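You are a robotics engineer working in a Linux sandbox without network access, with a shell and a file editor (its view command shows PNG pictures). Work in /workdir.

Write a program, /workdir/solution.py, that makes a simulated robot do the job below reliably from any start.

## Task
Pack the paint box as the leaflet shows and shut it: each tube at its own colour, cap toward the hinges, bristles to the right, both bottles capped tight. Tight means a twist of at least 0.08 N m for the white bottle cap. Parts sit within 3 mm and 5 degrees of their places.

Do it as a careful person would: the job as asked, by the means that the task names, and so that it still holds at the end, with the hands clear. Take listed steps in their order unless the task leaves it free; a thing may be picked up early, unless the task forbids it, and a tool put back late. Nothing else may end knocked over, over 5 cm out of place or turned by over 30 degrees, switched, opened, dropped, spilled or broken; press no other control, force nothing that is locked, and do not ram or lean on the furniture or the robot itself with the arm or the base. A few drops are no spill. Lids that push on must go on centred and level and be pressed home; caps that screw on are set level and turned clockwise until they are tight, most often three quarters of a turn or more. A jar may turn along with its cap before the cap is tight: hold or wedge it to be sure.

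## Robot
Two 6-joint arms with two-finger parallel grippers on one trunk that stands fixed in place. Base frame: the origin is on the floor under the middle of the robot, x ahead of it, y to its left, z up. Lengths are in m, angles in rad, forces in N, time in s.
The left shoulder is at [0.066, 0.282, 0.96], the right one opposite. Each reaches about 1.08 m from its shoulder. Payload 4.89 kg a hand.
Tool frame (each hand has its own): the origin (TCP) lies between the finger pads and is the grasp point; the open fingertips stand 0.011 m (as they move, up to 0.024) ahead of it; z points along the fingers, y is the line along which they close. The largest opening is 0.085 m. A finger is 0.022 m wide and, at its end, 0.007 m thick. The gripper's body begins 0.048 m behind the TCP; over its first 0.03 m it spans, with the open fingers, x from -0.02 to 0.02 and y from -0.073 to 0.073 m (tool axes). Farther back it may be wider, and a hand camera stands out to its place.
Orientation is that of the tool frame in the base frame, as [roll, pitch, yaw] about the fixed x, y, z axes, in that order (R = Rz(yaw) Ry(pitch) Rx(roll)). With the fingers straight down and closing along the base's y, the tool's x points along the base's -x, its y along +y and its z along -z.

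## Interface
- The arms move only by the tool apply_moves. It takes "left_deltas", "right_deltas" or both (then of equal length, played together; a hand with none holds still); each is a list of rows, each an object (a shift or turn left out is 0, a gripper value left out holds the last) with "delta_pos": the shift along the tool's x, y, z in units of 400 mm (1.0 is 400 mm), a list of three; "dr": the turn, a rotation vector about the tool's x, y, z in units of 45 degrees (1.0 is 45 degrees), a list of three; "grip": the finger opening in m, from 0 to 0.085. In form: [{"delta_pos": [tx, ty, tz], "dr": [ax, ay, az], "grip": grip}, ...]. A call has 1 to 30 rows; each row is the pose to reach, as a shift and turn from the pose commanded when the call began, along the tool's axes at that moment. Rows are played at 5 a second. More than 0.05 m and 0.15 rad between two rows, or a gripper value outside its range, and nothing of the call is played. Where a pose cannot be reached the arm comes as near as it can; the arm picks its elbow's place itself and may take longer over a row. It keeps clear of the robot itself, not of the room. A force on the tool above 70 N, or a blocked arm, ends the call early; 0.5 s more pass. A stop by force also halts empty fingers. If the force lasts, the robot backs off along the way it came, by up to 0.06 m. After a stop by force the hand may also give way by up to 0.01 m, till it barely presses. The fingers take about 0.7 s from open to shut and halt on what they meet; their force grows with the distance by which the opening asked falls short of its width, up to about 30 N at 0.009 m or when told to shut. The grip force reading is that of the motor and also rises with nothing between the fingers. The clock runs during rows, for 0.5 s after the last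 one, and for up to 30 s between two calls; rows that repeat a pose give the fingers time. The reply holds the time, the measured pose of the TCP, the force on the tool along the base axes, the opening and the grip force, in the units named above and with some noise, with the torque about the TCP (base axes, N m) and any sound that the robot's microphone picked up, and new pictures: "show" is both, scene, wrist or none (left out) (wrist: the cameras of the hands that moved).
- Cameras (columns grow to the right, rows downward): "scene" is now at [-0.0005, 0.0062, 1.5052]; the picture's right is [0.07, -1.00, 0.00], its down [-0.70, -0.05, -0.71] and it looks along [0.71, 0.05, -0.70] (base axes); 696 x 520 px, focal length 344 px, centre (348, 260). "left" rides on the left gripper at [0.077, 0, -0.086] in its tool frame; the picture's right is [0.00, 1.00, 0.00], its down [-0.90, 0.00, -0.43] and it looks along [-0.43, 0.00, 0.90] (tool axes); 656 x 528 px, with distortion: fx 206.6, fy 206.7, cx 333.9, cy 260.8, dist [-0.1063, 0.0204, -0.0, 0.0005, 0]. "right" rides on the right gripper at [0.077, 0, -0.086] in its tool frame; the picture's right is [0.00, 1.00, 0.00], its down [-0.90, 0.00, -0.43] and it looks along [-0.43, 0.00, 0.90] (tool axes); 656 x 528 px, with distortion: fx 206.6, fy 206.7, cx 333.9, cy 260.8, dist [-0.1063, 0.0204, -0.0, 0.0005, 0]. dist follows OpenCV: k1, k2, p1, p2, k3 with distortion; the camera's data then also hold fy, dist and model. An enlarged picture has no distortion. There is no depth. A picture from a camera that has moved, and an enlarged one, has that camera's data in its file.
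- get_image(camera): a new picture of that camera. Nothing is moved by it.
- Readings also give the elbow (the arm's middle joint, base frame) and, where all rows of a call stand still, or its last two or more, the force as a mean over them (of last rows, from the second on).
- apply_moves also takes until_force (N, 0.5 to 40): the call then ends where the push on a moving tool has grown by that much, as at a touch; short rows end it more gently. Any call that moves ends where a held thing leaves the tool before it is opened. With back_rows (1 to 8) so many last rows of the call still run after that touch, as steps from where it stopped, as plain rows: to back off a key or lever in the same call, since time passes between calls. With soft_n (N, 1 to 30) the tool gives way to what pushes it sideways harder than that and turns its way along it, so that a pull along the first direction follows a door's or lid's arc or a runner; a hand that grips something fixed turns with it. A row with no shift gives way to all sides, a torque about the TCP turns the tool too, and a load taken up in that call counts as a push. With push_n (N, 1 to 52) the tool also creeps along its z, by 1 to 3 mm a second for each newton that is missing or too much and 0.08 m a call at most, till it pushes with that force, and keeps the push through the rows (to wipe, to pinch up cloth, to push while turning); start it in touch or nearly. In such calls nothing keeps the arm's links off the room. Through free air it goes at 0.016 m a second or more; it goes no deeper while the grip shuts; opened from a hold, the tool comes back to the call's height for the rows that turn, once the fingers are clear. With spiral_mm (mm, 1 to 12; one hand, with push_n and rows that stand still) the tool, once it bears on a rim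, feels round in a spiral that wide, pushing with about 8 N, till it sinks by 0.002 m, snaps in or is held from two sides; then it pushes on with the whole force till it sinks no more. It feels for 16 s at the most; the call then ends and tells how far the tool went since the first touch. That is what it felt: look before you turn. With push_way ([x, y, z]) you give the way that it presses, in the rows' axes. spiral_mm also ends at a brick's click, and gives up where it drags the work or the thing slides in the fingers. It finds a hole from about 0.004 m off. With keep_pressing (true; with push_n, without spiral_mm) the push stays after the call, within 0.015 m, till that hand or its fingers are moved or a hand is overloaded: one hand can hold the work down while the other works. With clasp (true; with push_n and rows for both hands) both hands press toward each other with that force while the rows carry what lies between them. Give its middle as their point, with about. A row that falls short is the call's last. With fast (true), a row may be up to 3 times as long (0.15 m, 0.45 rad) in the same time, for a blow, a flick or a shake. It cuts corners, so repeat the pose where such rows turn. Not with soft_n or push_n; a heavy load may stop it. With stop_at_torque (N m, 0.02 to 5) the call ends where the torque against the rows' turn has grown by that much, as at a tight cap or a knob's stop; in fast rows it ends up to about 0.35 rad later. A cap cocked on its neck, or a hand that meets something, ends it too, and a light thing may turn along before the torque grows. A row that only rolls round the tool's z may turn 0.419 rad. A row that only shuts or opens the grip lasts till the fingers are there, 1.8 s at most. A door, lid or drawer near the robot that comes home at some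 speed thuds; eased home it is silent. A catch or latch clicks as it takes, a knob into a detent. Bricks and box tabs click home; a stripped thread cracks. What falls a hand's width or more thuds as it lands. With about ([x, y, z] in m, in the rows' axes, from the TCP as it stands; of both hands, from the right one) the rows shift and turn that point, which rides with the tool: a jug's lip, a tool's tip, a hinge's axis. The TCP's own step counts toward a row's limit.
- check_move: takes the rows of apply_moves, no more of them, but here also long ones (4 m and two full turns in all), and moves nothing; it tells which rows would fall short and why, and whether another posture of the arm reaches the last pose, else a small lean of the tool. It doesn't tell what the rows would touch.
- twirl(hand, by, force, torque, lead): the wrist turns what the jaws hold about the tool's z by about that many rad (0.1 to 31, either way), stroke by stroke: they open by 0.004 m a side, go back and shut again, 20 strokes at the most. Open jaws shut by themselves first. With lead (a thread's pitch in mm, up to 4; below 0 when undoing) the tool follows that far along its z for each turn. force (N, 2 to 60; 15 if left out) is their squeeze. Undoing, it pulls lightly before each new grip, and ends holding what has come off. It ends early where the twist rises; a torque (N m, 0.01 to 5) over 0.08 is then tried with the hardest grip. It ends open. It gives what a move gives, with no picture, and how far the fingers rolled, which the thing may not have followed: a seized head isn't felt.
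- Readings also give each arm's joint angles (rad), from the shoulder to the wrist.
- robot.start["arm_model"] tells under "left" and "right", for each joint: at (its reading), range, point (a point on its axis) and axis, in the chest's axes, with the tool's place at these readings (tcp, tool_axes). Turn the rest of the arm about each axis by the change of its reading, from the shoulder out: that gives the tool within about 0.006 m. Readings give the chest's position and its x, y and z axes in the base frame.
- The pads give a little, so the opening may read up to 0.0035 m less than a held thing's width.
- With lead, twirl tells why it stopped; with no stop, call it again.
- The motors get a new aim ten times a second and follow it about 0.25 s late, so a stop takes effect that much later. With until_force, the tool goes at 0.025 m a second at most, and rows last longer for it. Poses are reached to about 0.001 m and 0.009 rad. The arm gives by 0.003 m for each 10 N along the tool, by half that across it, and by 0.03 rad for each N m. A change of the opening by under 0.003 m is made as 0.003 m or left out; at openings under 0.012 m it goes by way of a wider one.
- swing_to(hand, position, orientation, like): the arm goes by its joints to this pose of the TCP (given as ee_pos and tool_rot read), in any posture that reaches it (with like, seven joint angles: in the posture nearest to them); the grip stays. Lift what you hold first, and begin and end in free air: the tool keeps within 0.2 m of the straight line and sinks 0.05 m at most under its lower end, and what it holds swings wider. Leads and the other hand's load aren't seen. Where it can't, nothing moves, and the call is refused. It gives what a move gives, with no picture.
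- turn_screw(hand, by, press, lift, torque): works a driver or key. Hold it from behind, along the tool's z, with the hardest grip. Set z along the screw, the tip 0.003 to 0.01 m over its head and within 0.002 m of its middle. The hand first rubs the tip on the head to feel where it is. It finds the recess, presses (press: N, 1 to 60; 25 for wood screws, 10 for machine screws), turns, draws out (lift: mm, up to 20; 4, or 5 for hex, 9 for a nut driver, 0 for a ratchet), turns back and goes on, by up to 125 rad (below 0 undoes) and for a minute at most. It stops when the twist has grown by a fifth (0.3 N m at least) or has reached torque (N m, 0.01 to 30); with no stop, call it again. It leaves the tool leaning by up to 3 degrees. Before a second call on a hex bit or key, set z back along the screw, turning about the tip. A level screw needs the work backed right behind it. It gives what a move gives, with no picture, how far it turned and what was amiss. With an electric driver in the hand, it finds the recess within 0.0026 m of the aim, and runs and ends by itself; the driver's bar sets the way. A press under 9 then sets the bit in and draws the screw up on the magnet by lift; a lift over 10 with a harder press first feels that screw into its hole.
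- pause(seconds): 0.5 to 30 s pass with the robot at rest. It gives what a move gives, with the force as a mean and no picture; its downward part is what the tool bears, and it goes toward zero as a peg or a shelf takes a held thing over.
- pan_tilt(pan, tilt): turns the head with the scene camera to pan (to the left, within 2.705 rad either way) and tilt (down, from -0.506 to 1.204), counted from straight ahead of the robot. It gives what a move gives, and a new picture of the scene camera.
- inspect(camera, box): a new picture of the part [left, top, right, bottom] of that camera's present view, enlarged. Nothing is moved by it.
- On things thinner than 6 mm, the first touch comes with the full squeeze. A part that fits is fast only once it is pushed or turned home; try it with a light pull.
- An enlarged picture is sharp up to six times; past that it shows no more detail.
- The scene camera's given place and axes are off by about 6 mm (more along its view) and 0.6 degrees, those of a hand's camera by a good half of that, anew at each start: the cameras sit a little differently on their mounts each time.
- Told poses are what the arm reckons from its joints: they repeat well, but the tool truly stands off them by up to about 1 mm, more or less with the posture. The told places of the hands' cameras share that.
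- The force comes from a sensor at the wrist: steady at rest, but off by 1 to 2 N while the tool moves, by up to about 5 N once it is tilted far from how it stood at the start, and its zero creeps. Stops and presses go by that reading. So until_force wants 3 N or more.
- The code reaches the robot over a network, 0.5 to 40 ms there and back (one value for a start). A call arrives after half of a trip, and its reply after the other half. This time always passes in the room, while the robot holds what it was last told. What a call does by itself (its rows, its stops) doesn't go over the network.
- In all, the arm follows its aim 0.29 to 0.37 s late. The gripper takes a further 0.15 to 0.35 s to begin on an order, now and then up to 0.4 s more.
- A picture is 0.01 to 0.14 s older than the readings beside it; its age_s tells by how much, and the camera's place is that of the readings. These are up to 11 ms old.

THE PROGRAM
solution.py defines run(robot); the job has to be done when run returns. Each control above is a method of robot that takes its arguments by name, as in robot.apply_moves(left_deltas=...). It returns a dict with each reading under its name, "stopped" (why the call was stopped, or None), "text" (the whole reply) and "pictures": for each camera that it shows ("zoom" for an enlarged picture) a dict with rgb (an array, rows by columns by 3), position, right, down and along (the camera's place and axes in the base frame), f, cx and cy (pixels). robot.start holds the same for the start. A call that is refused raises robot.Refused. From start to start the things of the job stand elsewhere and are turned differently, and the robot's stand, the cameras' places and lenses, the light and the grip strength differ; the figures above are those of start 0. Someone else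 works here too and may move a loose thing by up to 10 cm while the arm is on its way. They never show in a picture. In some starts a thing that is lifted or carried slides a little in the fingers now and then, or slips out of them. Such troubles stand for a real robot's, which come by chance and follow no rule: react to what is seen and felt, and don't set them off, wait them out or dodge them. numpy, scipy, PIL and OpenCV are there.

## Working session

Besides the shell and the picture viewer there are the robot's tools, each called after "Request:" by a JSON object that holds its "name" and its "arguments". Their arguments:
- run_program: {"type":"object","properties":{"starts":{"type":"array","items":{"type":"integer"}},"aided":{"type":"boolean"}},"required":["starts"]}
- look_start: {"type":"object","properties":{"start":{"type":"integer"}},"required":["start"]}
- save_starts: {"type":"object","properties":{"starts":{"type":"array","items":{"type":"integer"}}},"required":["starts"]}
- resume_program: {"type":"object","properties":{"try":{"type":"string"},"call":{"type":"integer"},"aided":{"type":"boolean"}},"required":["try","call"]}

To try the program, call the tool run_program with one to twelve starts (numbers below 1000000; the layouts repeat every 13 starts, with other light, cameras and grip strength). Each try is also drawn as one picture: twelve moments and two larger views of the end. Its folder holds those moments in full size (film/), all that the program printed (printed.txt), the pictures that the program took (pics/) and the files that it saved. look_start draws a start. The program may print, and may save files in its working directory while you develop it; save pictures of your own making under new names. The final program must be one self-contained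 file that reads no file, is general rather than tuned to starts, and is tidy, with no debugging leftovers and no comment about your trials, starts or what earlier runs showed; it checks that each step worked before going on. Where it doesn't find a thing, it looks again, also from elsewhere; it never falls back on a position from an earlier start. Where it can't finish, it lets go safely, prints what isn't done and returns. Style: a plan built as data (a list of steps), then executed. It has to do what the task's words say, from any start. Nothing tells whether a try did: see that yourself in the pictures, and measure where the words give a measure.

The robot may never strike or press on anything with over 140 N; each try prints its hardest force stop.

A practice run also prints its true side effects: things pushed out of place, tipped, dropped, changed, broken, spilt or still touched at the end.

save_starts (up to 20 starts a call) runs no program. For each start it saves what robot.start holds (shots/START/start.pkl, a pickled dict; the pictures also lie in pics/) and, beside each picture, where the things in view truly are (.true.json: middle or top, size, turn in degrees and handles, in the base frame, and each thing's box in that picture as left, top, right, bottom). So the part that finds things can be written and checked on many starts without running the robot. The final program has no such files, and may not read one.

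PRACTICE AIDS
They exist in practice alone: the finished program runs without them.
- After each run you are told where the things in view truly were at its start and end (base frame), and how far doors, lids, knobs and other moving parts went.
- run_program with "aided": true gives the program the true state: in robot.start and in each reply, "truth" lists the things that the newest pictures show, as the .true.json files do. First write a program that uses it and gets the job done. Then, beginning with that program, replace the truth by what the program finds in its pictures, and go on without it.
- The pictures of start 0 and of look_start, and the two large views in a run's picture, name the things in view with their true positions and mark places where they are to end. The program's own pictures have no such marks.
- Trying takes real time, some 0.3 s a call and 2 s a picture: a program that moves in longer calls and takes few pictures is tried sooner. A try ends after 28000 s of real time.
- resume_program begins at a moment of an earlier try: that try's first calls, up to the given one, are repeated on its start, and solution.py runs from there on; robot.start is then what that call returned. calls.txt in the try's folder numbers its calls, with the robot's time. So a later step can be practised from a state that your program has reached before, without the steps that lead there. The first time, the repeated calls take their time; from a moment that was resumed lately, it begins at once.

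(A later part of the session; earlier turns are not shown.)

```bash
cd /workdir && wc -l src/*.py && cat src/10_geom.py src/20_hand.py
```

```text
   160 src/10_geom.py
    90 src/20_hand.py
   165 src/25_shapes.py
   282 src/30_vision.py
   164 src/35_search.py
    40 src/40_kin.py
   149 src/50_arm.py
   270 src/55_scene.py
   241 src/60_plan.py
   161 src/70_skills.py
   239 src/72_handling.py
   171 src/75_closing.py
    38 src/80_plan.py
  2170 total
"""Pack the paint box as its leaflet shows, and shut it.

Things are found by fitting their shapes to the pictures of the hand cameras. Grasps are chosen by
reach and clearance, and every step is checked by eye and by feel before the next one begins.
Shapes are written in mm; everything else is in m and rad, and poses are 4 x 4 matrices.
"""
import copy
import functools
import heapq
import itertools

import cv2
import numpy as np
from scipy.optimize import linear_sum_assignment
from scipy.spatial import ConvexHull
from scipy.spatial.transform import Rotation

MM = 0.001
DEG = np.pi / 180
UP = np.array([0.0, 0.0, 1.0])


# ---------------------------------------------------------------------------------- geometry

def pose(position=(0, 0, 0), axes=np.eye(3)):
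    T = np.eye(4)
    T[:3, :3], T[:3, 3] = axes, position
    return T


def shift(x=0.0, y=0.0, z=0.0):
    return pose((x, y, z))


def turn(axis, angle):
    return pose(axes=Rotation.from_euler(axis, angle).as_matrix())


def nudge(six):
    """The pose of a shift followed by a rotation vector."""
    return pose(six[:3], Rotation.from_rotvec(six[3:6]).as_matrix())


def six_of(T):
    return np.r_[T[:3, 3], Rotation.from_matrix(T[:3, :3]).as_rotvec()]


def inv(T):
    return pose(-T[:3, :3].T @ T[:3, 3], T[:3, :3].T)


def apply(T, points):
    return np.asarray(points) @ T[:3, :3].T + T[:3, 3]


def unit(v):
    return v / np.maximum(np.linalg.norm(v, axis=-1, keepdims=True), 1e-12)


def gap(A, B):
    """Distance and angle between two poses."""
    six = six_of(inv(A) @ B)
    return np.linalg.norm(six[:3]), np.linalg.norm(six[3:])


def heading(T):
    return np.arctan2(T[1, 0], T[0, 0])


def levelled(T, height):
    return pose((*T[:2, 3], height)) @ turn('z', heading(T))


class Solid:
    """A convex body of one colour, given by its corners in mm."""

    def __init__(self, corners, colour=None):
        hull = ConvexHull(np.asarray(corners, float) * MM)
        self.corners, self.colour = hull.points[hull.vertices], colour
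        self.planes = hull.equations[np.unique(hull.equations.round(6), axis=0, return_index=True)[1]]
        self.edges = []
        for face, others in enumerate(hull.neighbors):
            for corner, other in enumerate(others):
                normals = hull.equations[[face, other], :3]
                if other > face and normals[0] @ normals[1] < 0.99999:
                    self.edges.append(np.r_[hull.points[np.delete(hull.simplices[face], corner)], normals])


def block(xs, ys, zs, colour=None):
    return Solid(list(itertools.product(xs, ys, zs)), colour)


def ring(axis, at, half_a, half_b=None, sides=24):
    """The corners of an ellipse round an axis (0, 1 or 2), at a place along that axis."""
    angles = np.arange(sides) * 2 * np.pi / sides
    flat = np.c_[half_a * np.cos(angles), (half_a if half_b is None else half_b) * np.sin(angles)]
    return np.insert(flat, axis, at, axis=1)


def lathe(axis, colour, *sections):
    return Solid(np.vstack([ring(axis, *section) for section in sections]), colour)


def spread(start, end, spacing):
    count = max(1, int(round(np.linalg.norm(end - start) / spacing)))
    return start + (end - start) * ((np.arange(count) + 0.5) / count)[:, None]


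class Shape:
    """A rigid thing made of convex solids, with sample points along its edges."""

    def __init__(self, solids, spacing=2 * MM):
        self.solids = solids
        self.corners = np.vstack([solid.corners for solid in solids])
        self.low = np.array([solid.corners.min(0) for solid in solids])
        self.high = np.array([solid.corners.max(0) for solid in solids])
        rows = [np.r_[point, unit(edge[1] - edge[0]), edge[2], edge[3], index]
                for index, solid in enumerate(solids) for edge in solid.edges
                for point in spread(edge[0], edge[1], spacing)]
        self.points, self.tangents, self.side_a, self.side_b, owner = np.split(np.array(rows), [3, 6, 9, 12], axis=1)
        self.owner = owner[:, 0].astype(int)
        self.crease = np.sum(self.side_a * self.side_b, axis=1) < np.cos(28 * DEG)

    def cast(self, eye, rays):
        """For rays from one point: how far along each the shape is met, on which solid, and its normal there."""
        reach, which, normal = np.full(len(rays), np.inf), np.full(len(rays), -1), np.zeros((len(rays), 3))
        middles = (self.low + self.high) / 2 - eye
        spare = np.sum(middles ** 2 - (self.high - self.low) ** 2 / 4, axis=1)
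        passing = np.maximum(middles @ unit(rays).T, 0) ** 2 > spare[:, None]
        for index in np.flatnonzero(passing.any(1)):
            solid, near = self.solids[index], np.flatnonzero(passing[index])
            slope = rays[near] @ solid.planes[:, :3].T
            slope[np.abs(slope) < 1e-12] = 1e-12
            at = -(solid.planes[:, :3] @ eye + solid.planes[:, 3]) / slope
            entries = np.where(slope < 0, at, -np.inf)
            enter, leave = entries.max(1), np.where(slope > 0, at, np.inf).min(1)
            met = (enter < leave) & (enter > 0) & (enter < reach[near])
            reach[near[met]], which[near[met]] = enter[met], index
            normal[near[met]] = solid.planes[entries[met].argmax(1), :3]
        return reach, which, normal

    def clearance(self, points, limit):
        """About how far the nearest of the points is outside the shape (negative inside), up to a limit."""
        points = points[np.all((points > self.low.min(0) - limit) & (points < self.high.max(0) + limit), axis=1)]
        if len(points) == 0:
            return limit
        near = np.all((self.high > points.min(0) - limit) & (self.low < points.max(0) + limit), axis=1)
        planes = [self.solids[index].planes for index in np.flatnonzero(near)]
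        return min([limit] + [(points @ p[:, :3].T + p[:, 3]).max(1).min() for p in planes])


def room(shape, T, things, limit=0.02, least=0.0):
    """About how much room is left between a shape and other things, told only between a least value and a limit."""
    for other, U in things:
        between = inv(U) @ T
        corners = apply(between, shape.corners)
        if np.all(corners.max(0) > other.low.min(0) - limit) and np.all(corners.min(0) < other.high.max(0) + limit):
            limit = other.clearance(apply(between, shape.points), limit) if limit > least else limit
            limit = shape.clearance(apply(inv(between), other.points), limit) if limit > least else limit
    return limit


# ---------------------------------------------------------------------------------- the hand

OPEN = 0.085
MOUNT = pose((0.077, 0, -0.086)) @ turn('y', -25.5 * DEG) @ turn('z', 90 * DEG)
PAD = ((11, -37.2), (11, -3.1), (8.8, 0))
BACKING = [(7.5, out, z) for out, z in ((6, -3), (13.5, -7), (13.5, -45), (6, -45))]


def tip_ahead(width):
    """How far the fingertips stand ahead of the TCP at an opening."""
    return np.sqrt(0.05715 ** 2 - (width / 2 - 0.006) ** 2) - 0.0325


def finger_solids(width, profile, colour=None):
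    """A solid on each finger, from (half breadth, distance out from the pad's face, height over its tip)."""
    half, tip = width / 2 / MM, tip_ahead(width) / MM
    return [Solid([(s * x, side * (half + out), tip + z) for s in (-1, 1) for x, out, z in profile], colour)
            for side in (-1, 1)]


@functools.lru_cache(maxsize=None)
def pad_shape(opening):
    """The finger ends as their camera sees them, at an opening in mm."""
    layers = [([(x, out, z) for x, z in PAD for out in outs], colour)
              for outs, colour in (((0.15, 1.7), 'skin'), ((1.7, 6.85), 'pad'))] + [(BACKING, 'backing')]
    return Shape([solid for layer in layers for solid in finger_solids(opening * MM, *layer)], spacing=1 * MM)


@functools.lru_cache(maxsize=None)
def hand_shape(opening):
    """The gripper with its camera, at an opening in mm."""
    width = opening * MM
    solids = finger_solids(width, [(x, out, z) for x, z in PAD for out in (0, 6.7)]) + finger_solids(width, BACKING)
    half, tip, knuckle = opening / 2, tip_ahead(width) / MM, min(68.5, 62.5 + opening / 8)
    outer = [(half + out, tip + z) for out, z in ((0, -37), (14, -37.5), (26.5, -42.5), (30.5, -45.5))]
    links = ((13.5, outer + [(knuckle, -60 - opening / 4), (knuckle, -80), (38, -90)]),
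             (19.5, [(half, tip - 36), (half + 13.5, tip - 36), (22, -85), (6, -85)]))
    solids += [Solid([(s * breadth, side * y, z) for s in (-1, 1) for y, z in corners])
               for breadth, corners in links for side in (-1, 1)]
    solids += [block((-20, 20), (-43, 43), (-100, -48)), lathe(2, None, (-95, 39), (-165, 39)),
               block((30, 103), (-18, 18), (-118, -84)), block((-58, -30), (-18, 18), (-124, -84))]
    return Shape(solids, spacing=3 * MM)


@functools.lru_cache(maxsize=None)
def finger_screen(opening):
    """What of the gripper hides things from its own camera, at an opening in mm."""
    width = opening * MM
    solids = finger_solids(width, [(12, out, z) for out in (-0.8, 15.5) for z in (1, -45)])
    solids += finger_solids(width, [(21, -1, -33), (21, 38, -33), (21, 3 - opening / 2, -80), (21, 75 - opening / 2, -80)])
    return Shape(solids + [block((-24, 24), (-75, 75), (-70, -44))], spacing=1)


def tool_pose(position, yaw=0.0, lean=(0.0, 0.0)):
    """Fingers down, turned by yaw, then leant by a level rotation vector."""
    return pose(position, Rotation.from_rotvec([*lean, 0]).as_matrix() @ turn('z', yaw)[:3, :3] @ np.diag([-1.0, 1, -1]))


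def yaw_and_lean(T):
    axis = np.cross(-UP, T[:3, 2])
    lean = unit(axis) * np.arctan2(np.linalg.norm(axis), -T[2, 2])
    upright = Rotation.from_rotvec(-lean).as_matrix() @ T[:3, :3]
    return np.arctan2(-upright[0, 1], upright[1, 1]), lean[:2]


class Grip:
    """A way to hold a thing: the tool's pose in the thing's frame, and the thing's width there."""

    def __init__(self, T, width, cost):
        self.pose, self.width, self.cost = T, width, cost

    def centred(self, T):
        """A thing's pose in the tool's frame, after the closing fingers have brought it to their middle."""
        return shift(y=-(T @ self.pose)[1, 3]) @ T


def pinch(centre, width, depth, frame=np.eye(4), leans=range(-60, 61, 10), rolls=(0,), cost=0.0):
    """Grips on a point of a thing (in mm), with the pads reaching a depth beyond that point.

    The fingers come down the frame's z and close along its y; they lean about y and roll about x, in degrees.
    """
    grips = []
    for lean, roll in itertools.product(leans, rolls):
        sin, cos, aside = abs(np.sin(lean * DEG)), np.cos(lean * DEG), np.clip(-lean / 5, -5, 5)
        bite = max(2.5, (depth + sin * abs(aside) - max(sin * x + cos * z for x, z in PAD)) / cos)
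        T = pose(np.array(centre) * MM) @ frame @ tool_pose((0, 0, 0)) @ turn('x', roll * DEG) @ turn('y', lean * DEG)
        grips.append(Grip(T @ shift(-aside * MM, 0, bite * MM - tip_ahead(width * MM)), width * MM, cost + abs(roll) / 40))
    return grips
```

```bash
cd /workdir && cat src/30_vision.py
```

```text
# ---------------------------------------------------------------------------------- pictures

def tints(rgb):
    """Colours as brightness, red over green and green over blue, all as logarithms."""
    return np.log(rgb.astype(np.float32) + 10) @ np.float32([[0.35, 1, 0], [0.45, -1, 1], [0.2, 0, -1]])


def grey_of(views):
    """How a camera shows grey, told by its views of the table, on which little is less red or yellow than the mat."""
    seen = np.vstack([view.tints.reshape(-1, 3) for view in views])
    return np.float32([np.median(seen[:, 0]) + 0.14, *np.percentile(seen[:, 1:], 12, axis=0)])


class View:
    """An enlarged picture with its camera, that camera's grey, and what hides things in it."""

    def __init__(self, picture, camera, screens=(), grey=None):
        self.rgb, self.camera, self.screens, self.grey = picture['rgb'], camera, list(screens), grey
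        self.f, self.centre = picture['f'], np.array([picture['cx'], picture['cy']]) - 0.5
        self.size = np.array(self.rgb.shape[1::-1])
        self.tints = tints(cv2.GaussianBlur(self.rgb, (0, 0), 0.8))
        self.tones = cv2.GaussianBlur(np.sqrt(self.rgb.astype(np.float32) + 4), (0, 0), 0.9)

    def project(self, points, camera=None):
        local = apply(inv(self.camera if camera is None else camera), points)
        return local[..., :2] / np.maximum(local[..., 2:], 1e-3) * self.f + self.centre

    def rays(self, pixels):
        flat = (np.asarray(pixels, float) - self.centre) / self.f
        return np.concatenate([flat, np.ones_like(flat[..., :1])], axis=-1) @ self.camera[:3, :3].T

    def lift(self, pixels, height):
        """Where the rays through these pixels come down to a height."""
        rays = self.rays(pixels)
        return self.camera[:3, 3] + rays * (height - self.camera[2, 3]) / np.minimum(rays[..., 2:], -1e-3)

    def inside(self, pixels, border=3):
        return np.all((pixels > border) & (pixels < self.size - 1 - border), axis=-1)

    def among(self, things):
        """The same view, with these shapes as further screens."""
        view = copy.copy(self)
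        view.screens = self.screens + list(things)
        return view

    def open_to(self, points):
        """Which points are in the picture and behind none of its screens."""
        free = self.inside(self.project(points))
        for shape, T in self.screens:
            if free.any():
                eye = apply(inv(T), self.camera[:3, 3])
                free[free] = shape.cast(eye, apply(inv(T), points[free]) - eye)[0] > 0.997
        return free

    def uncovered(self, things):
        """A mask of the picture that is 0 on and just round these shapes, and 1 elsewhere."""
        mask = np.ones(self.rgb.shape[:2], np.float32)
        for shape, T in things:
            for solid in shape.solids:
                corners = np.clip(self.project(apply(T, solid.corners)), -9000, 9000)
                cv2.fillConvexPoly(mask, cv2.convexHull(np.int32(corners.round())), 0)
        return cv2.erode(mask, np.ones((5, 5)))


def sample(image, pixels):
    pixels = pixels.astype(np.float32)
    return cv2.remap(image, pixels[..., 0], pixels[..., 1], cv2.INTER_LINEAR, borderMode=cv2.BORDER_REPLICATE)


def outline(view, shape, T, most=1200):
    """The edge points of a shape that should show in a view: their indices, pixels, normals in the picture and worth.

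    A crease is worth less than a silhouette, and nothing if it is too close to one to be told from it.
    """
    eye = apply(inv(T), view.camera[:3, 3])
    rays = shape.points - eye
    face_a, face_b = np.sum(rays * shape.side_a, axis=1) < 0, np.sum(rays * shape.side_b, axis=1) < 0
    index = np.flatnonzero((face_a != face_b) | (face_a & shape.crease))
    index = index[view.inside(view.project(apply(T, shape.points[index])))]
    index = index[::1 + len(index) // (3 * most)]
    if len(index) == 0:
        return index, np.zeros((0, 2)), np.zeros((0, 2)), np.zeros(0)
    rays, across = rays[index], unit(np.cross(rays[index], shape.tangents[index]))
    length = np.linalg.norm(rays, axis=1)
    beside = [rays + across * step for size in (0.25 * MM, 3.5 * length[:, None] / view.f) for step in (size, -size)]
    reach, which, normal = (np.stack(np.split(found, 4)) for found in shape.cast(eye, np.vstack(beside)))
    depth = (np.minimum(reach[:2], 9) - 1) * length
    colours = np.array([solid.colour for solid in shape.solids] + ['nothing'])[which]
    crease = (colours[0] != colours[1]) | (np.sum(normal[0] * normal[1], axis=1) < 0.88)
    silhouette = np.abs(depth[0] - depth[1]) > 3 * MM
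    keep = (depth.min(0) > -2.5 * MM) & (depth.max(0) > -0.6 * MM) & (silhouette | crease & (which.min(0) >= 0))
    if keep.any():
        keep[keep] = view.open_to(apply(T, shape.points[index[keep]]))
    index = index[keep]
    pixels = view.project(apply(T, shape.points[index]))
    along = unit(view.project(apply(T, shape.points[index] + shape.tangents[index] * MM)) - pixels)
    return index, pixels, along[:, ::-1] * (1, -1), np.where(silhouette, 1.0, 0.6)[keep]


def evened(shape, index, worth):
    """The worth of edge points, raised for those that run in a direction in which few do."""
    ways = np.abs(shape.tangents[index]).argmax(1)
    return worth / np.sqrt(np.bincount(ways, worth)[ways])


def match(view, shape, T, reach):
    """Pair a shape's edge points with the nearest clear edges of a view, up to `reach` m away."""
    index, pixels, normals, worth = outline(view, shape, T)
    if len(index) == 0:
        return index, pixels, normals, worth, worth
    depth = apply(inv(view.camera) @ T, shape.points[index])[:, 2]
    span = max(2.5, reach * view.f / np.median(depth))
    steps = np.arange(-np.ceil(span) - 2, np.ceil(span) + 3)
    line = pixels[:, None] + steps[:, None] * normals[:, None]
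    aside = normals[:, None, ::-1] * (1.5, -1.5)
    tones = (sample(view.tones, line) + sample(view.tones, line + aside) + sample(view.tones, line - aside)) / 3
    slope = np.linalg.norm(tones[:, 2:] - tones[:, :-2], axis=2) / 2
    peak = (slope[:, 1:-1] >= slope[:, :-2]) & (slope[:, 1:-1] > slope[:, 2:])
    merit = peak * np.sqrt(slope[:, 1:-1]) * np.exp(-0.7 * (steps[2:-2] / span) ** 2)
    best, rows = merit.argmax(1) + 1, np.arange(len(index))
    before, top, after = (slope[rows, best + k] for k in (-1, 0, 1))
    offset = steps[best + 1] + np.clip(0.5 * (before - after) / np.minimum(before - 2 * top + after, -1e-6), -1, 1)
    strength = top ** 2 / (top ** 2 + 0.25 ** 2) * (merit.max(1) > 0)
    return index, pixels + offset[:, None] * normals, normals, worth, strength


def likeliest(views, shape, T, frame, spans, faint=1):
    """The pose near T at which a shape's outline meets the most edges, within spans along and about a frame's axes.

    An edge counts half where its squared contrast is `faint`.
    """
    lever = np.linalg.norm(apply(inv(frame) @ T, shape.corners), axis=1).max()
    steps = np.repeat([0.6 * MM, 0.8 * MM / lever], 3)
    counts = np.minimum(np.array(spans) // steps, 16 if np.count_nonzero(spans) > 2 else 90).astype(int)
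    grid = np.array(list(itertools.product(*[np.linspace(-1, 1, 2 * count + 1) * (count > 0) for count in counts])))
    turns, shifts = Rotation.from_rotvec(grid[:, 3:] * spans[3:]).as_matrix(), grid[:, None, :3] * spans[:3]
    score = np.zeros(len(grid))
    for view in views:
        index, _, normals, worth = outline(view, shape, T)
        if len(index):
            worth, few = evened(shape, index, worth), slice(None, None, 1 + len(index) // 160)
            points = apply(inv(frame) @ T, shape.points[index[few]])
            across = normals[few] * max(1.0, 0.4 * MM * view.f / gap(view.camera, T)[0])
            for rows in np.array_split(np.arange(len(grid)), 1 + len(grid) // 500):
                pixels = view.project(points @ turns[rows].transpose(0, 2, 1) + shifts[rows], inv(frame) @ view.camera)
                rise = sample(view.tones, pixels + across) - sample(view.tones, pixels - across)
                rise = np.einsum('ijk,ijk->ij', rise, rise)
                score[rows] += rise / (rise + faint) @ worth[few]
    best = np.argmax(score * (1 - 0.06 * np.sum(grid ** 2, axis=1)) - 1e-9 * np.abs(grid).sum(1))
    return frame @ nudge(grid[best] * spans) @ inv(frame) @ T


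def sight_planes(view, shape, T, reach):
    """A shape's edge points, the planes through the camera and the edges seen near them, and their weights."""
    index, pixels, normals, worth, strength = match(view, shape, T, reach)
    planes = unit(np.c_[normals, -np.sum(normals * (pixels - view.centre), axis=1) / view.f])
    return shape.points[index], planes, worth * strength


def robust_step(slopes, misses, weights, reach, x, doubt):
    """One Gauss-Newton step that pays little heed to edges far off, with x held to zero within its doubt."""
    weights = weights / (1 + (misses / (0.5 * reach)) ** 2) ** 2 / (0.6 * MM) ** 2
    stiffness = slopes.T @ (slopes * weights[:, None]) + np.diag(np.square(doubt, dtype=float) ** -1)
    return x - np.linalg.solve(stiffness, slopes.T @ (misses * weights) + x / np.square(doubt))


def fit(views, shape, T, doubt, reach, axes=np.eye(3)):
    """The pose near T at which a shape's outline lies on the views' edges.

    doubt tells how far T may be off along and about the given axes; edges are first sought within reach.
    """
    anchor = pose(T[:3, 3], axes)
    local, x = inv(anchor) @ T, np.zeros(6)
    for reach in np.geomspace(reach, 0.6 * MM, 2 + int(np.log(reach / (0.6 * MM)) / 0.45)):
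        points, planes, levels, weights = [], [], [], []
        for view in views:
            seen, normals, weight = sight_planes(view, shape, anchor @ nudge(x) @ local, reach)
            camera = inv(anchor) @ view.camera
            points.append(apply(local, seen))
            planes.append(normals @ camera[:3, :3].T)
            levels.append(planes[-1] @ camera[:3, 3])
            weights.append(weight)
        points, planes, levels, weights = map(np.concatenate, (points, planes, levels, weights))
        for _ in range(4):
            moved = apply(nudge(x), points)
            slopes = np.c_[planes, np.cross(moved - x[:3], planes)]
            x = robust_step(slopes, np.sum(moved * planes, axis=1) - levels, weights, reach, x, doubt)
    return anchor @ nudge(x) @ local


BOX_SPANS = [20 * MM, 20 * MM, 0, 0, 0, 2.5 * DEG]


def calibrate(views, pads, box):
    """Where a camera sits on its hand, from its views of the box and one of the finger pads."""
    fingers = pad_shape(pads.opening)
    sights = [(view, BOX.shape, 0.1, 0.01) for view in views] + [(pads, fingers, 1.0, 0.0015)]
    doubt = np.r_[0.02, 0.02, 0.001, 0.001, 0.001, 0.1, 0.004, 0.004, 0.007, 0.007, 0.007, 0.007]

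    def placed(view, x):
        return view.tool if view is pads else box @ nudge(x[:6])

    def misses(x):
        return np.concatenate([np.sum(apply(inv(view.tool @ MOUNT @ nudge(x[6:])) @ placed(view, x), points) * planes, axis=1)
                               for view, points, planes, _ in pairs])

    offsets = np.mgrid[-4:5:4, -4:5:4, -12:13:4].reshape(3, -1).T * MM @ MOUNT[:3, :3].T
    trials = [fit([pads], fingers, pads.tool @ shift(*offset), [0.005] * 3 + [1e-5] * 3, 2.5 * MM) for offset in offsets]
    seeming = max(trials, key=lambda T: support([pads], fingers, T))
    x = np.r_[np.zeros(6), six_of(inv(MOUNT) @ inv(seeming) @ pads.tool @ MOUNT)]
    for view in views:
        view.camera = view.tool @ MOUNT @ nudge(x[6:])
    box = likeliest(views, BOX.shape, box, box, BOX_SPANS)
    for reach in np.array([5, 4, 3, 2.5, 2, 1.5, 1, 0.7, 0.6]) * MM:
        pairs = []
        for view, shape, worth, farthest in sights:
            view.camera = view.tool @ MOUNT @ nudge(x[6:])
            points, planes, weights = sight_planes(view, shape, placed(view, x), min(reach, farthest))
            pairs.append((view, points, planes, weights * worth))
        for _ in range(3):
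            now = misses(x)
            slopes = np.stack([(misses(x + 1e-6 * way) - now) / 1e-6 for way in np.eye(12)], axis=1)
            x = robust_step(slopes, now, np.concatenate([pair[3] for pair in pairs]), reach, x, doubt)
    return MOUNT @ nudge(x[6:])


def surface_tints(view, shape, T, most=400):
    """The colours that a view shows on a shape's faces, with the names of the colours due there."""
    pixels = view.project(apply(T, shape.corners))
    low, high = np.maximum(pixels.min(0), 0), np.minimum(pixels.max(0), view.size)
    if np.any(high <= low):
        return np.zeros((0, 3)), np.zeros(0, str)
    step = max(1.0, np.sqrt(np.prod(high - low) / (4 * most)))
    pixels = np.mgrid[low[0]:high[0]:step, low[1]:high[1]:step].reshape(2, -1).T
    eye, rays = view.camera[:3, 3], view.rays(pixels)
    reach, which, normal = shape.cast(apply(inv(T), eye), rays @ T[:3, :3])
    keep = (which >= 0) & (np.sum(normal * unit(rays @ T[:3, :3]), axis=1) < -0.35)
    keep[keep] = view.open_to(eye + rays[keep] * reach[keep, None])
    columns, rows = pixels[keep].round().astype(int).T
    names = np.array([solid.colour for solid in shape.solids])[which[keep]]
    outward = np.sum(normal[keep] * apply(inv(T), eye + rays[keep] * reach[keep, None]), axis=1) > 0
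    return view.tints[rows, columns] - view.grey, np.where((names == 'steel') & outward, 'mirror', names)


def edges_borne(views, shape, T, known=()):
    """The worth of each edge point that a shape should show at a pose, and from 0 to 1 how well the views show it.

    Points that fall on the outlines of known things tell nothing, and are left out.
    """
    borne = []
    for view, others in itertools.zip_longest(views, known):
        index, pixels, normals, worth, strength = match(view, shape, T, 0.6 * MM)
        points = apply(T, shape.points[index])
        miss, scale = np.linalg.norm(view.project(points) - pixels, axis=1), view.f / gap(view.camera, T)[0]
        strength = strength / (1 + (miss / max(0.9, 0.45 * MM * scale)) ** 4)
        telling = np.ones(len(index), bool)
        if others is not None:
            apart = (view.project(points)[:, None] - others[0]) / scale
            telling = ~np.any((np.abs(normals @ others[1].T) > 0.9) & (np.linalg.norm(apart, axis=2) < 3.5 * MM)
                              & (np.abs(np.sum(apart * others[1], axis=2)) < 1.5 * MM), axis=1)
        borne.append((index[telling], worth[telling], strength[telling]))
    return map(np.concatenate, zip(*borne))


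def outlines(view, things):
    """The pixels and normals of the edges that these things should show in a view."""
    return [np.vstack(column) for column in zip(*[outline(view, shape, T)[1:3] for shape, T in things])]


def support(views, shape, T, known=()):
    """From 0 to 1, how well the views show a shape's edges at a pose."""
    index, worth, strength = edges_borne(views, shape, T, known)
    worth = evened(shape, index, worth) if len(index) else worth
    return worth @ strength / (worth.sum() + 1.5)


def explained(views, shape, T):
    """How many of the views' edges a shape explains at a pose, bold ones twice, less a fine for those that are not there."""
    _, worth, strength = edges_borne(views, shape, T)
    return worth @ (strength + strength / (6 - 5 * strength) - 0.6)
```

```bash
cd /workdir && cat src/70_skills.py
```

```text
# ---------------------------------------------------------------------------------- looking

# Rounds of places from which the left and the right hand look over the table: x, y, z and lean in degrees.
LOOKOUTS = [(((0.82, 0.33, 1.06, 10), (0.78, 0.10, 1.06, 10)), ((0.78, -0.12, 1.06, 10), (0.82, -0.38, 1.06, 10))),
            (((0.62, 0.33, 1.03, 0), (0.58, 0.08, 1.03, 0)), ((0.58, -0.10, 1.03, 0), (0.62, -0.38, 1.03, 0))),
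            (((0.93, 0.38, 1.06, 15), (0.90, 0.12, 1.08, 15)), ((0.90, -0.14, 1.08, 15), (0.93, -0.42, 1.06, 15)))]


class Watcher:
    """The robot at the bench: it moves its hands about and keeps track of where things are."""

    def __init__(self, robot):
        self.rig, self.scene, self.surveyed = Rig(robot), Scene(), False

    def way(self, arm, goal, opening=None):
        if self.scene.bench is None:
            return [shift(z=max(0.0, goal[2, 3] - arm.aim[2, 3])) @ arm.aim, goal]
        return clear_way(arm, goal, self.scene.things(arm.held) + [arm.other.hand()], max(arm.width, opening or 0))

    def go(self, arm, goal, opening=None):
        arm.move(*self.way(arm, goal, opening), grip=opening)
        if arm.held:
            arm.held.pose = arm.pose @ arm.in_hand

    def park(self, arm):
        if max(gap(arm.aim, PARKING[arm.name])) > 0.02:
            self.go(arm, PARKING[arm.name], None if arm.held else arm.width)
        if not arm.held and arm.width < OPEN - 5 * MM:
            arm.jaws(OPEN)

    def travel(self, arm, goal, opening=None):
        """Bring a hand to a pose by a clear way, after getting the other one out of the way if it is empty."""
        if not arm.other.held:
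            self.park(arm.other)
        self.go(arm, goal, opening)

    def reachable(self, arm, poses, opening):
        """Those of the poses at which a hand has room, with the other one parked."""
        things = self.scene.things() if self.scene.bench is not None else []
        return [T for T in poses if arm.spare(T) > 0.006 and hand_room(T, opening, things) > 0.008
                and links_room(arm, T, things, PARKING[arm.other.name]) > 0.006]

    def overview(self, arm, lookouts):
        """Pictures of this arm's half of the table."""
        views = []
        places = [tool_pose((x, y, z), lean=(0, -lean * DEG)) for x, y, z, lean in lookouts[self.rig.arms.index(arm)]]
        for T in self.reachable(arm, places, OPEN):
            self.travel(arm, T, OPEN)
            x, y = T[:2, 3]
            views.append(arm.look(np.array([(x - 0.22, y - 0.25, MAT_TOP), (x - 0.22, y + 0.25, MAT_TOP), (x + 0.32, y, MAT_TOP)])))
        return views

    def survey(self, lookouts):
        """Find the table, the bench, the box and the parts, and how each camera shows grey and sits on its hand."""
        scene, sights = self.scene, []
        for arm in self.rig.arms:
            views = self.overview(arm, lookouts)
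            if not views:
                raise Trouble(f'the {arm.name} hand has no place to look from')
            arm.grey = grey_of(views)
            for view in views:
                view.grey = arm.grey
            pads = arm.look(apply(arm.pose, pad_shape(round(arm.width / MM, 1)).corners), 0.006)
            pads.screens = []
            sights.append((arm, views, pads))
        everything = [view for _, views, _ in sights for view in views]
        scene.find_box(everything)
        for arm, views, pads in sights:
            arm.mount = calibrate(views, pads, scene.box)
        scene.find_bench(everything)
        scene.find_table(everything)
        if not scene.refit_box(everything):
            raise Trouble('the box is not clearly seen')
        scene.refit_lid(everything)
        if abs(heading(inv(scene.bench) @ scene.box)) > 90 * DEG:
            everything += [view for arm in self.rig.arms[::-1] for view in self.overview(arm, LOOKOUTS[1])]
        scene.find_parts(everything)
        self.surveyed = True

    def look_round(self, lookouts=LOOKOUTS[0]):
        """Look over the whole table again for the box and for the parts that are missing."""
        for arm in self.rig.arms:
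            if arm.held:
                self.park(arm)
        views = [view for arm in self.rig.arms if not arm.held for view in self.overview(arm, lookouts)]
        self.scene.follow_box(views)
        self.scene.find_parts(views)

    def look_about(self, place, radius=0.15):
        """Pictures of a piece of the table from up to three sides."""
        arm = max(self.rig.arms, key=lambda arm: arm.spare(tool_pose((*place[:2], 0.9))))
        foot, views = np.r_[np.clip(place[0], 0.6, 1.05), place[1], MAT_TOP], []
        for yaw in (-55, 0, 55):
            poses = [pose(foot) @ turn('z', yaw * DEG) @ tool_pose((-back, 0, height), lean=(0, -back * 2))
                     for height in (0.15, 0.2, 0.29) for back in (0, 0.05, 0.12)]
            for T in self.reachable(arm, poses, OPEN)[:1]:
                self.travel(arm, T, OPEN)
                views.append(arm.look(foot + ring(2, 0, radius, sides=8)))
        return views

    def look_for(self, part):
        """Seek a part close round where it was last, and then all over the table, each time from elsewhere."""
        if part.last_seen is not None and part.searches % 3 == 0:
            views = self.look_about(part.last_seen[:3, 3], max(0.15, 0.1 + part.kind.radius))
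            if views:
                self.scene.refit_box(views)
                self.scene.find_near(views, part, part.last_seen[:3, 3])
        if part.pose is None:
            self.scene.mirages += [(part.kind, part.last_seen)] * (part.last_seen is not None)
            self.look_round(LOOKOUTS[part.searches % 3])
        part.searches += 1

    def sight(self, arm, part, hover, opening):
        """Look at a part from beside a hover pose and from that pose; it is lost unless it is about where it was."""
        views = []
        aside = [shift(z=up) @ hover @ shift(y=side) for up, far in ((0.02, 0.06), (0.05, 0.06), (0.06, 0.02), (0, 0.03))
                 for side in sorted((far, -far), key=lambda side: gap(arm.aim, hover @ shift(y=side))[0])]
        for T in self.reachable(arm, aside, opening)[:1] + [hover]:
            self.travel(arm, T, opening)
            views.append(arm.look(part.corners(), 0.012))
        if self.scene.in_box(part.pose):
            self.scene.refit_box(views)
        mark, T = self.scene.settled(views, part, part.pose)
        if mark < SEEN:
            part.lose()
            raise Trouble(f'the {part.name} is not where it was')
        part.pose, part.searches = T, 0

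    def side_view(self, arm, target):
        """The other hand's picture of a load over its target, with that camera's place set right by the box."""
        scene = self.scene
        view = arm.other.look(np.vstack([arm.held.corners(), apply(scene.box, BOX.shape.corners)]))
        views, facing = [view.among(scene.case()[1:] + scene.loose())], pose(scene.box[:3, 3], view.camera[:3, :3])
        seen = fit(views, BOX.shape, likeliest(views, BOX.shape, scene.box, facing, [12 * MM, 12 * MM, 0, 0, 0, 0]), FAR_OFF, 3 * MM)
        view.camera = shift(*(target - seen @ inv(scene.box) @ target)[:3, 3]) @ view.camera
        return view

    def check_load(self, arm, views):
        """Find from pictures how a part now sits in the fingers."""
        part, pads = arm.held, arm.pose @ shift(z=tip_ahead(arm.width) - 4 * MM)
        views = self.scene.clear_views(views, part)

        def best_of(T, spans, doubt):
            T = likeliest(views, part.shape, T, pads, spans)
            T = likeliest(views, part.shape, T, pads, np.divide(spans, 6))
            T = fit(views, part.shape, T, doubt, 1.5 * MM, pads[:3, :3])
            return support(views, part.shape, T), T

        kept = best_of(part.pose, [2 * MM, 0, 0, 0, 0, 0], GRIPPED)
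        others = [best_of(part.pose, [9 * MM, 0, 9 * MM, 0, 18 * DEG, 0], SLID)]
        if max(kept[0], others[0][0]) < 1.25 * SEEN:
            others.append(best_of(part.pose, [20 * MM, 0, 14 * MM, 0, 60 * DEG, 0], SLID))
        if part.kind is BAR:
            others += [best_of(kept[1] @ shift(x * MM), [4 * MM, 0, 0, 0, 0, 0], GRIPPED) for x in (-24, -16, -8, 8, 16, 24)]
        slid = max(others, key=lambda pair: pair[0])
        mark, T = kept if kept[0] > 0.88 * slid[0] else slid
        if mark < SEEN:
            raise Trouble(f'the {part.name} is not seen in the fingers')
        part.pose, arm.in_hand = T, inv(arm.pose) @ T
```

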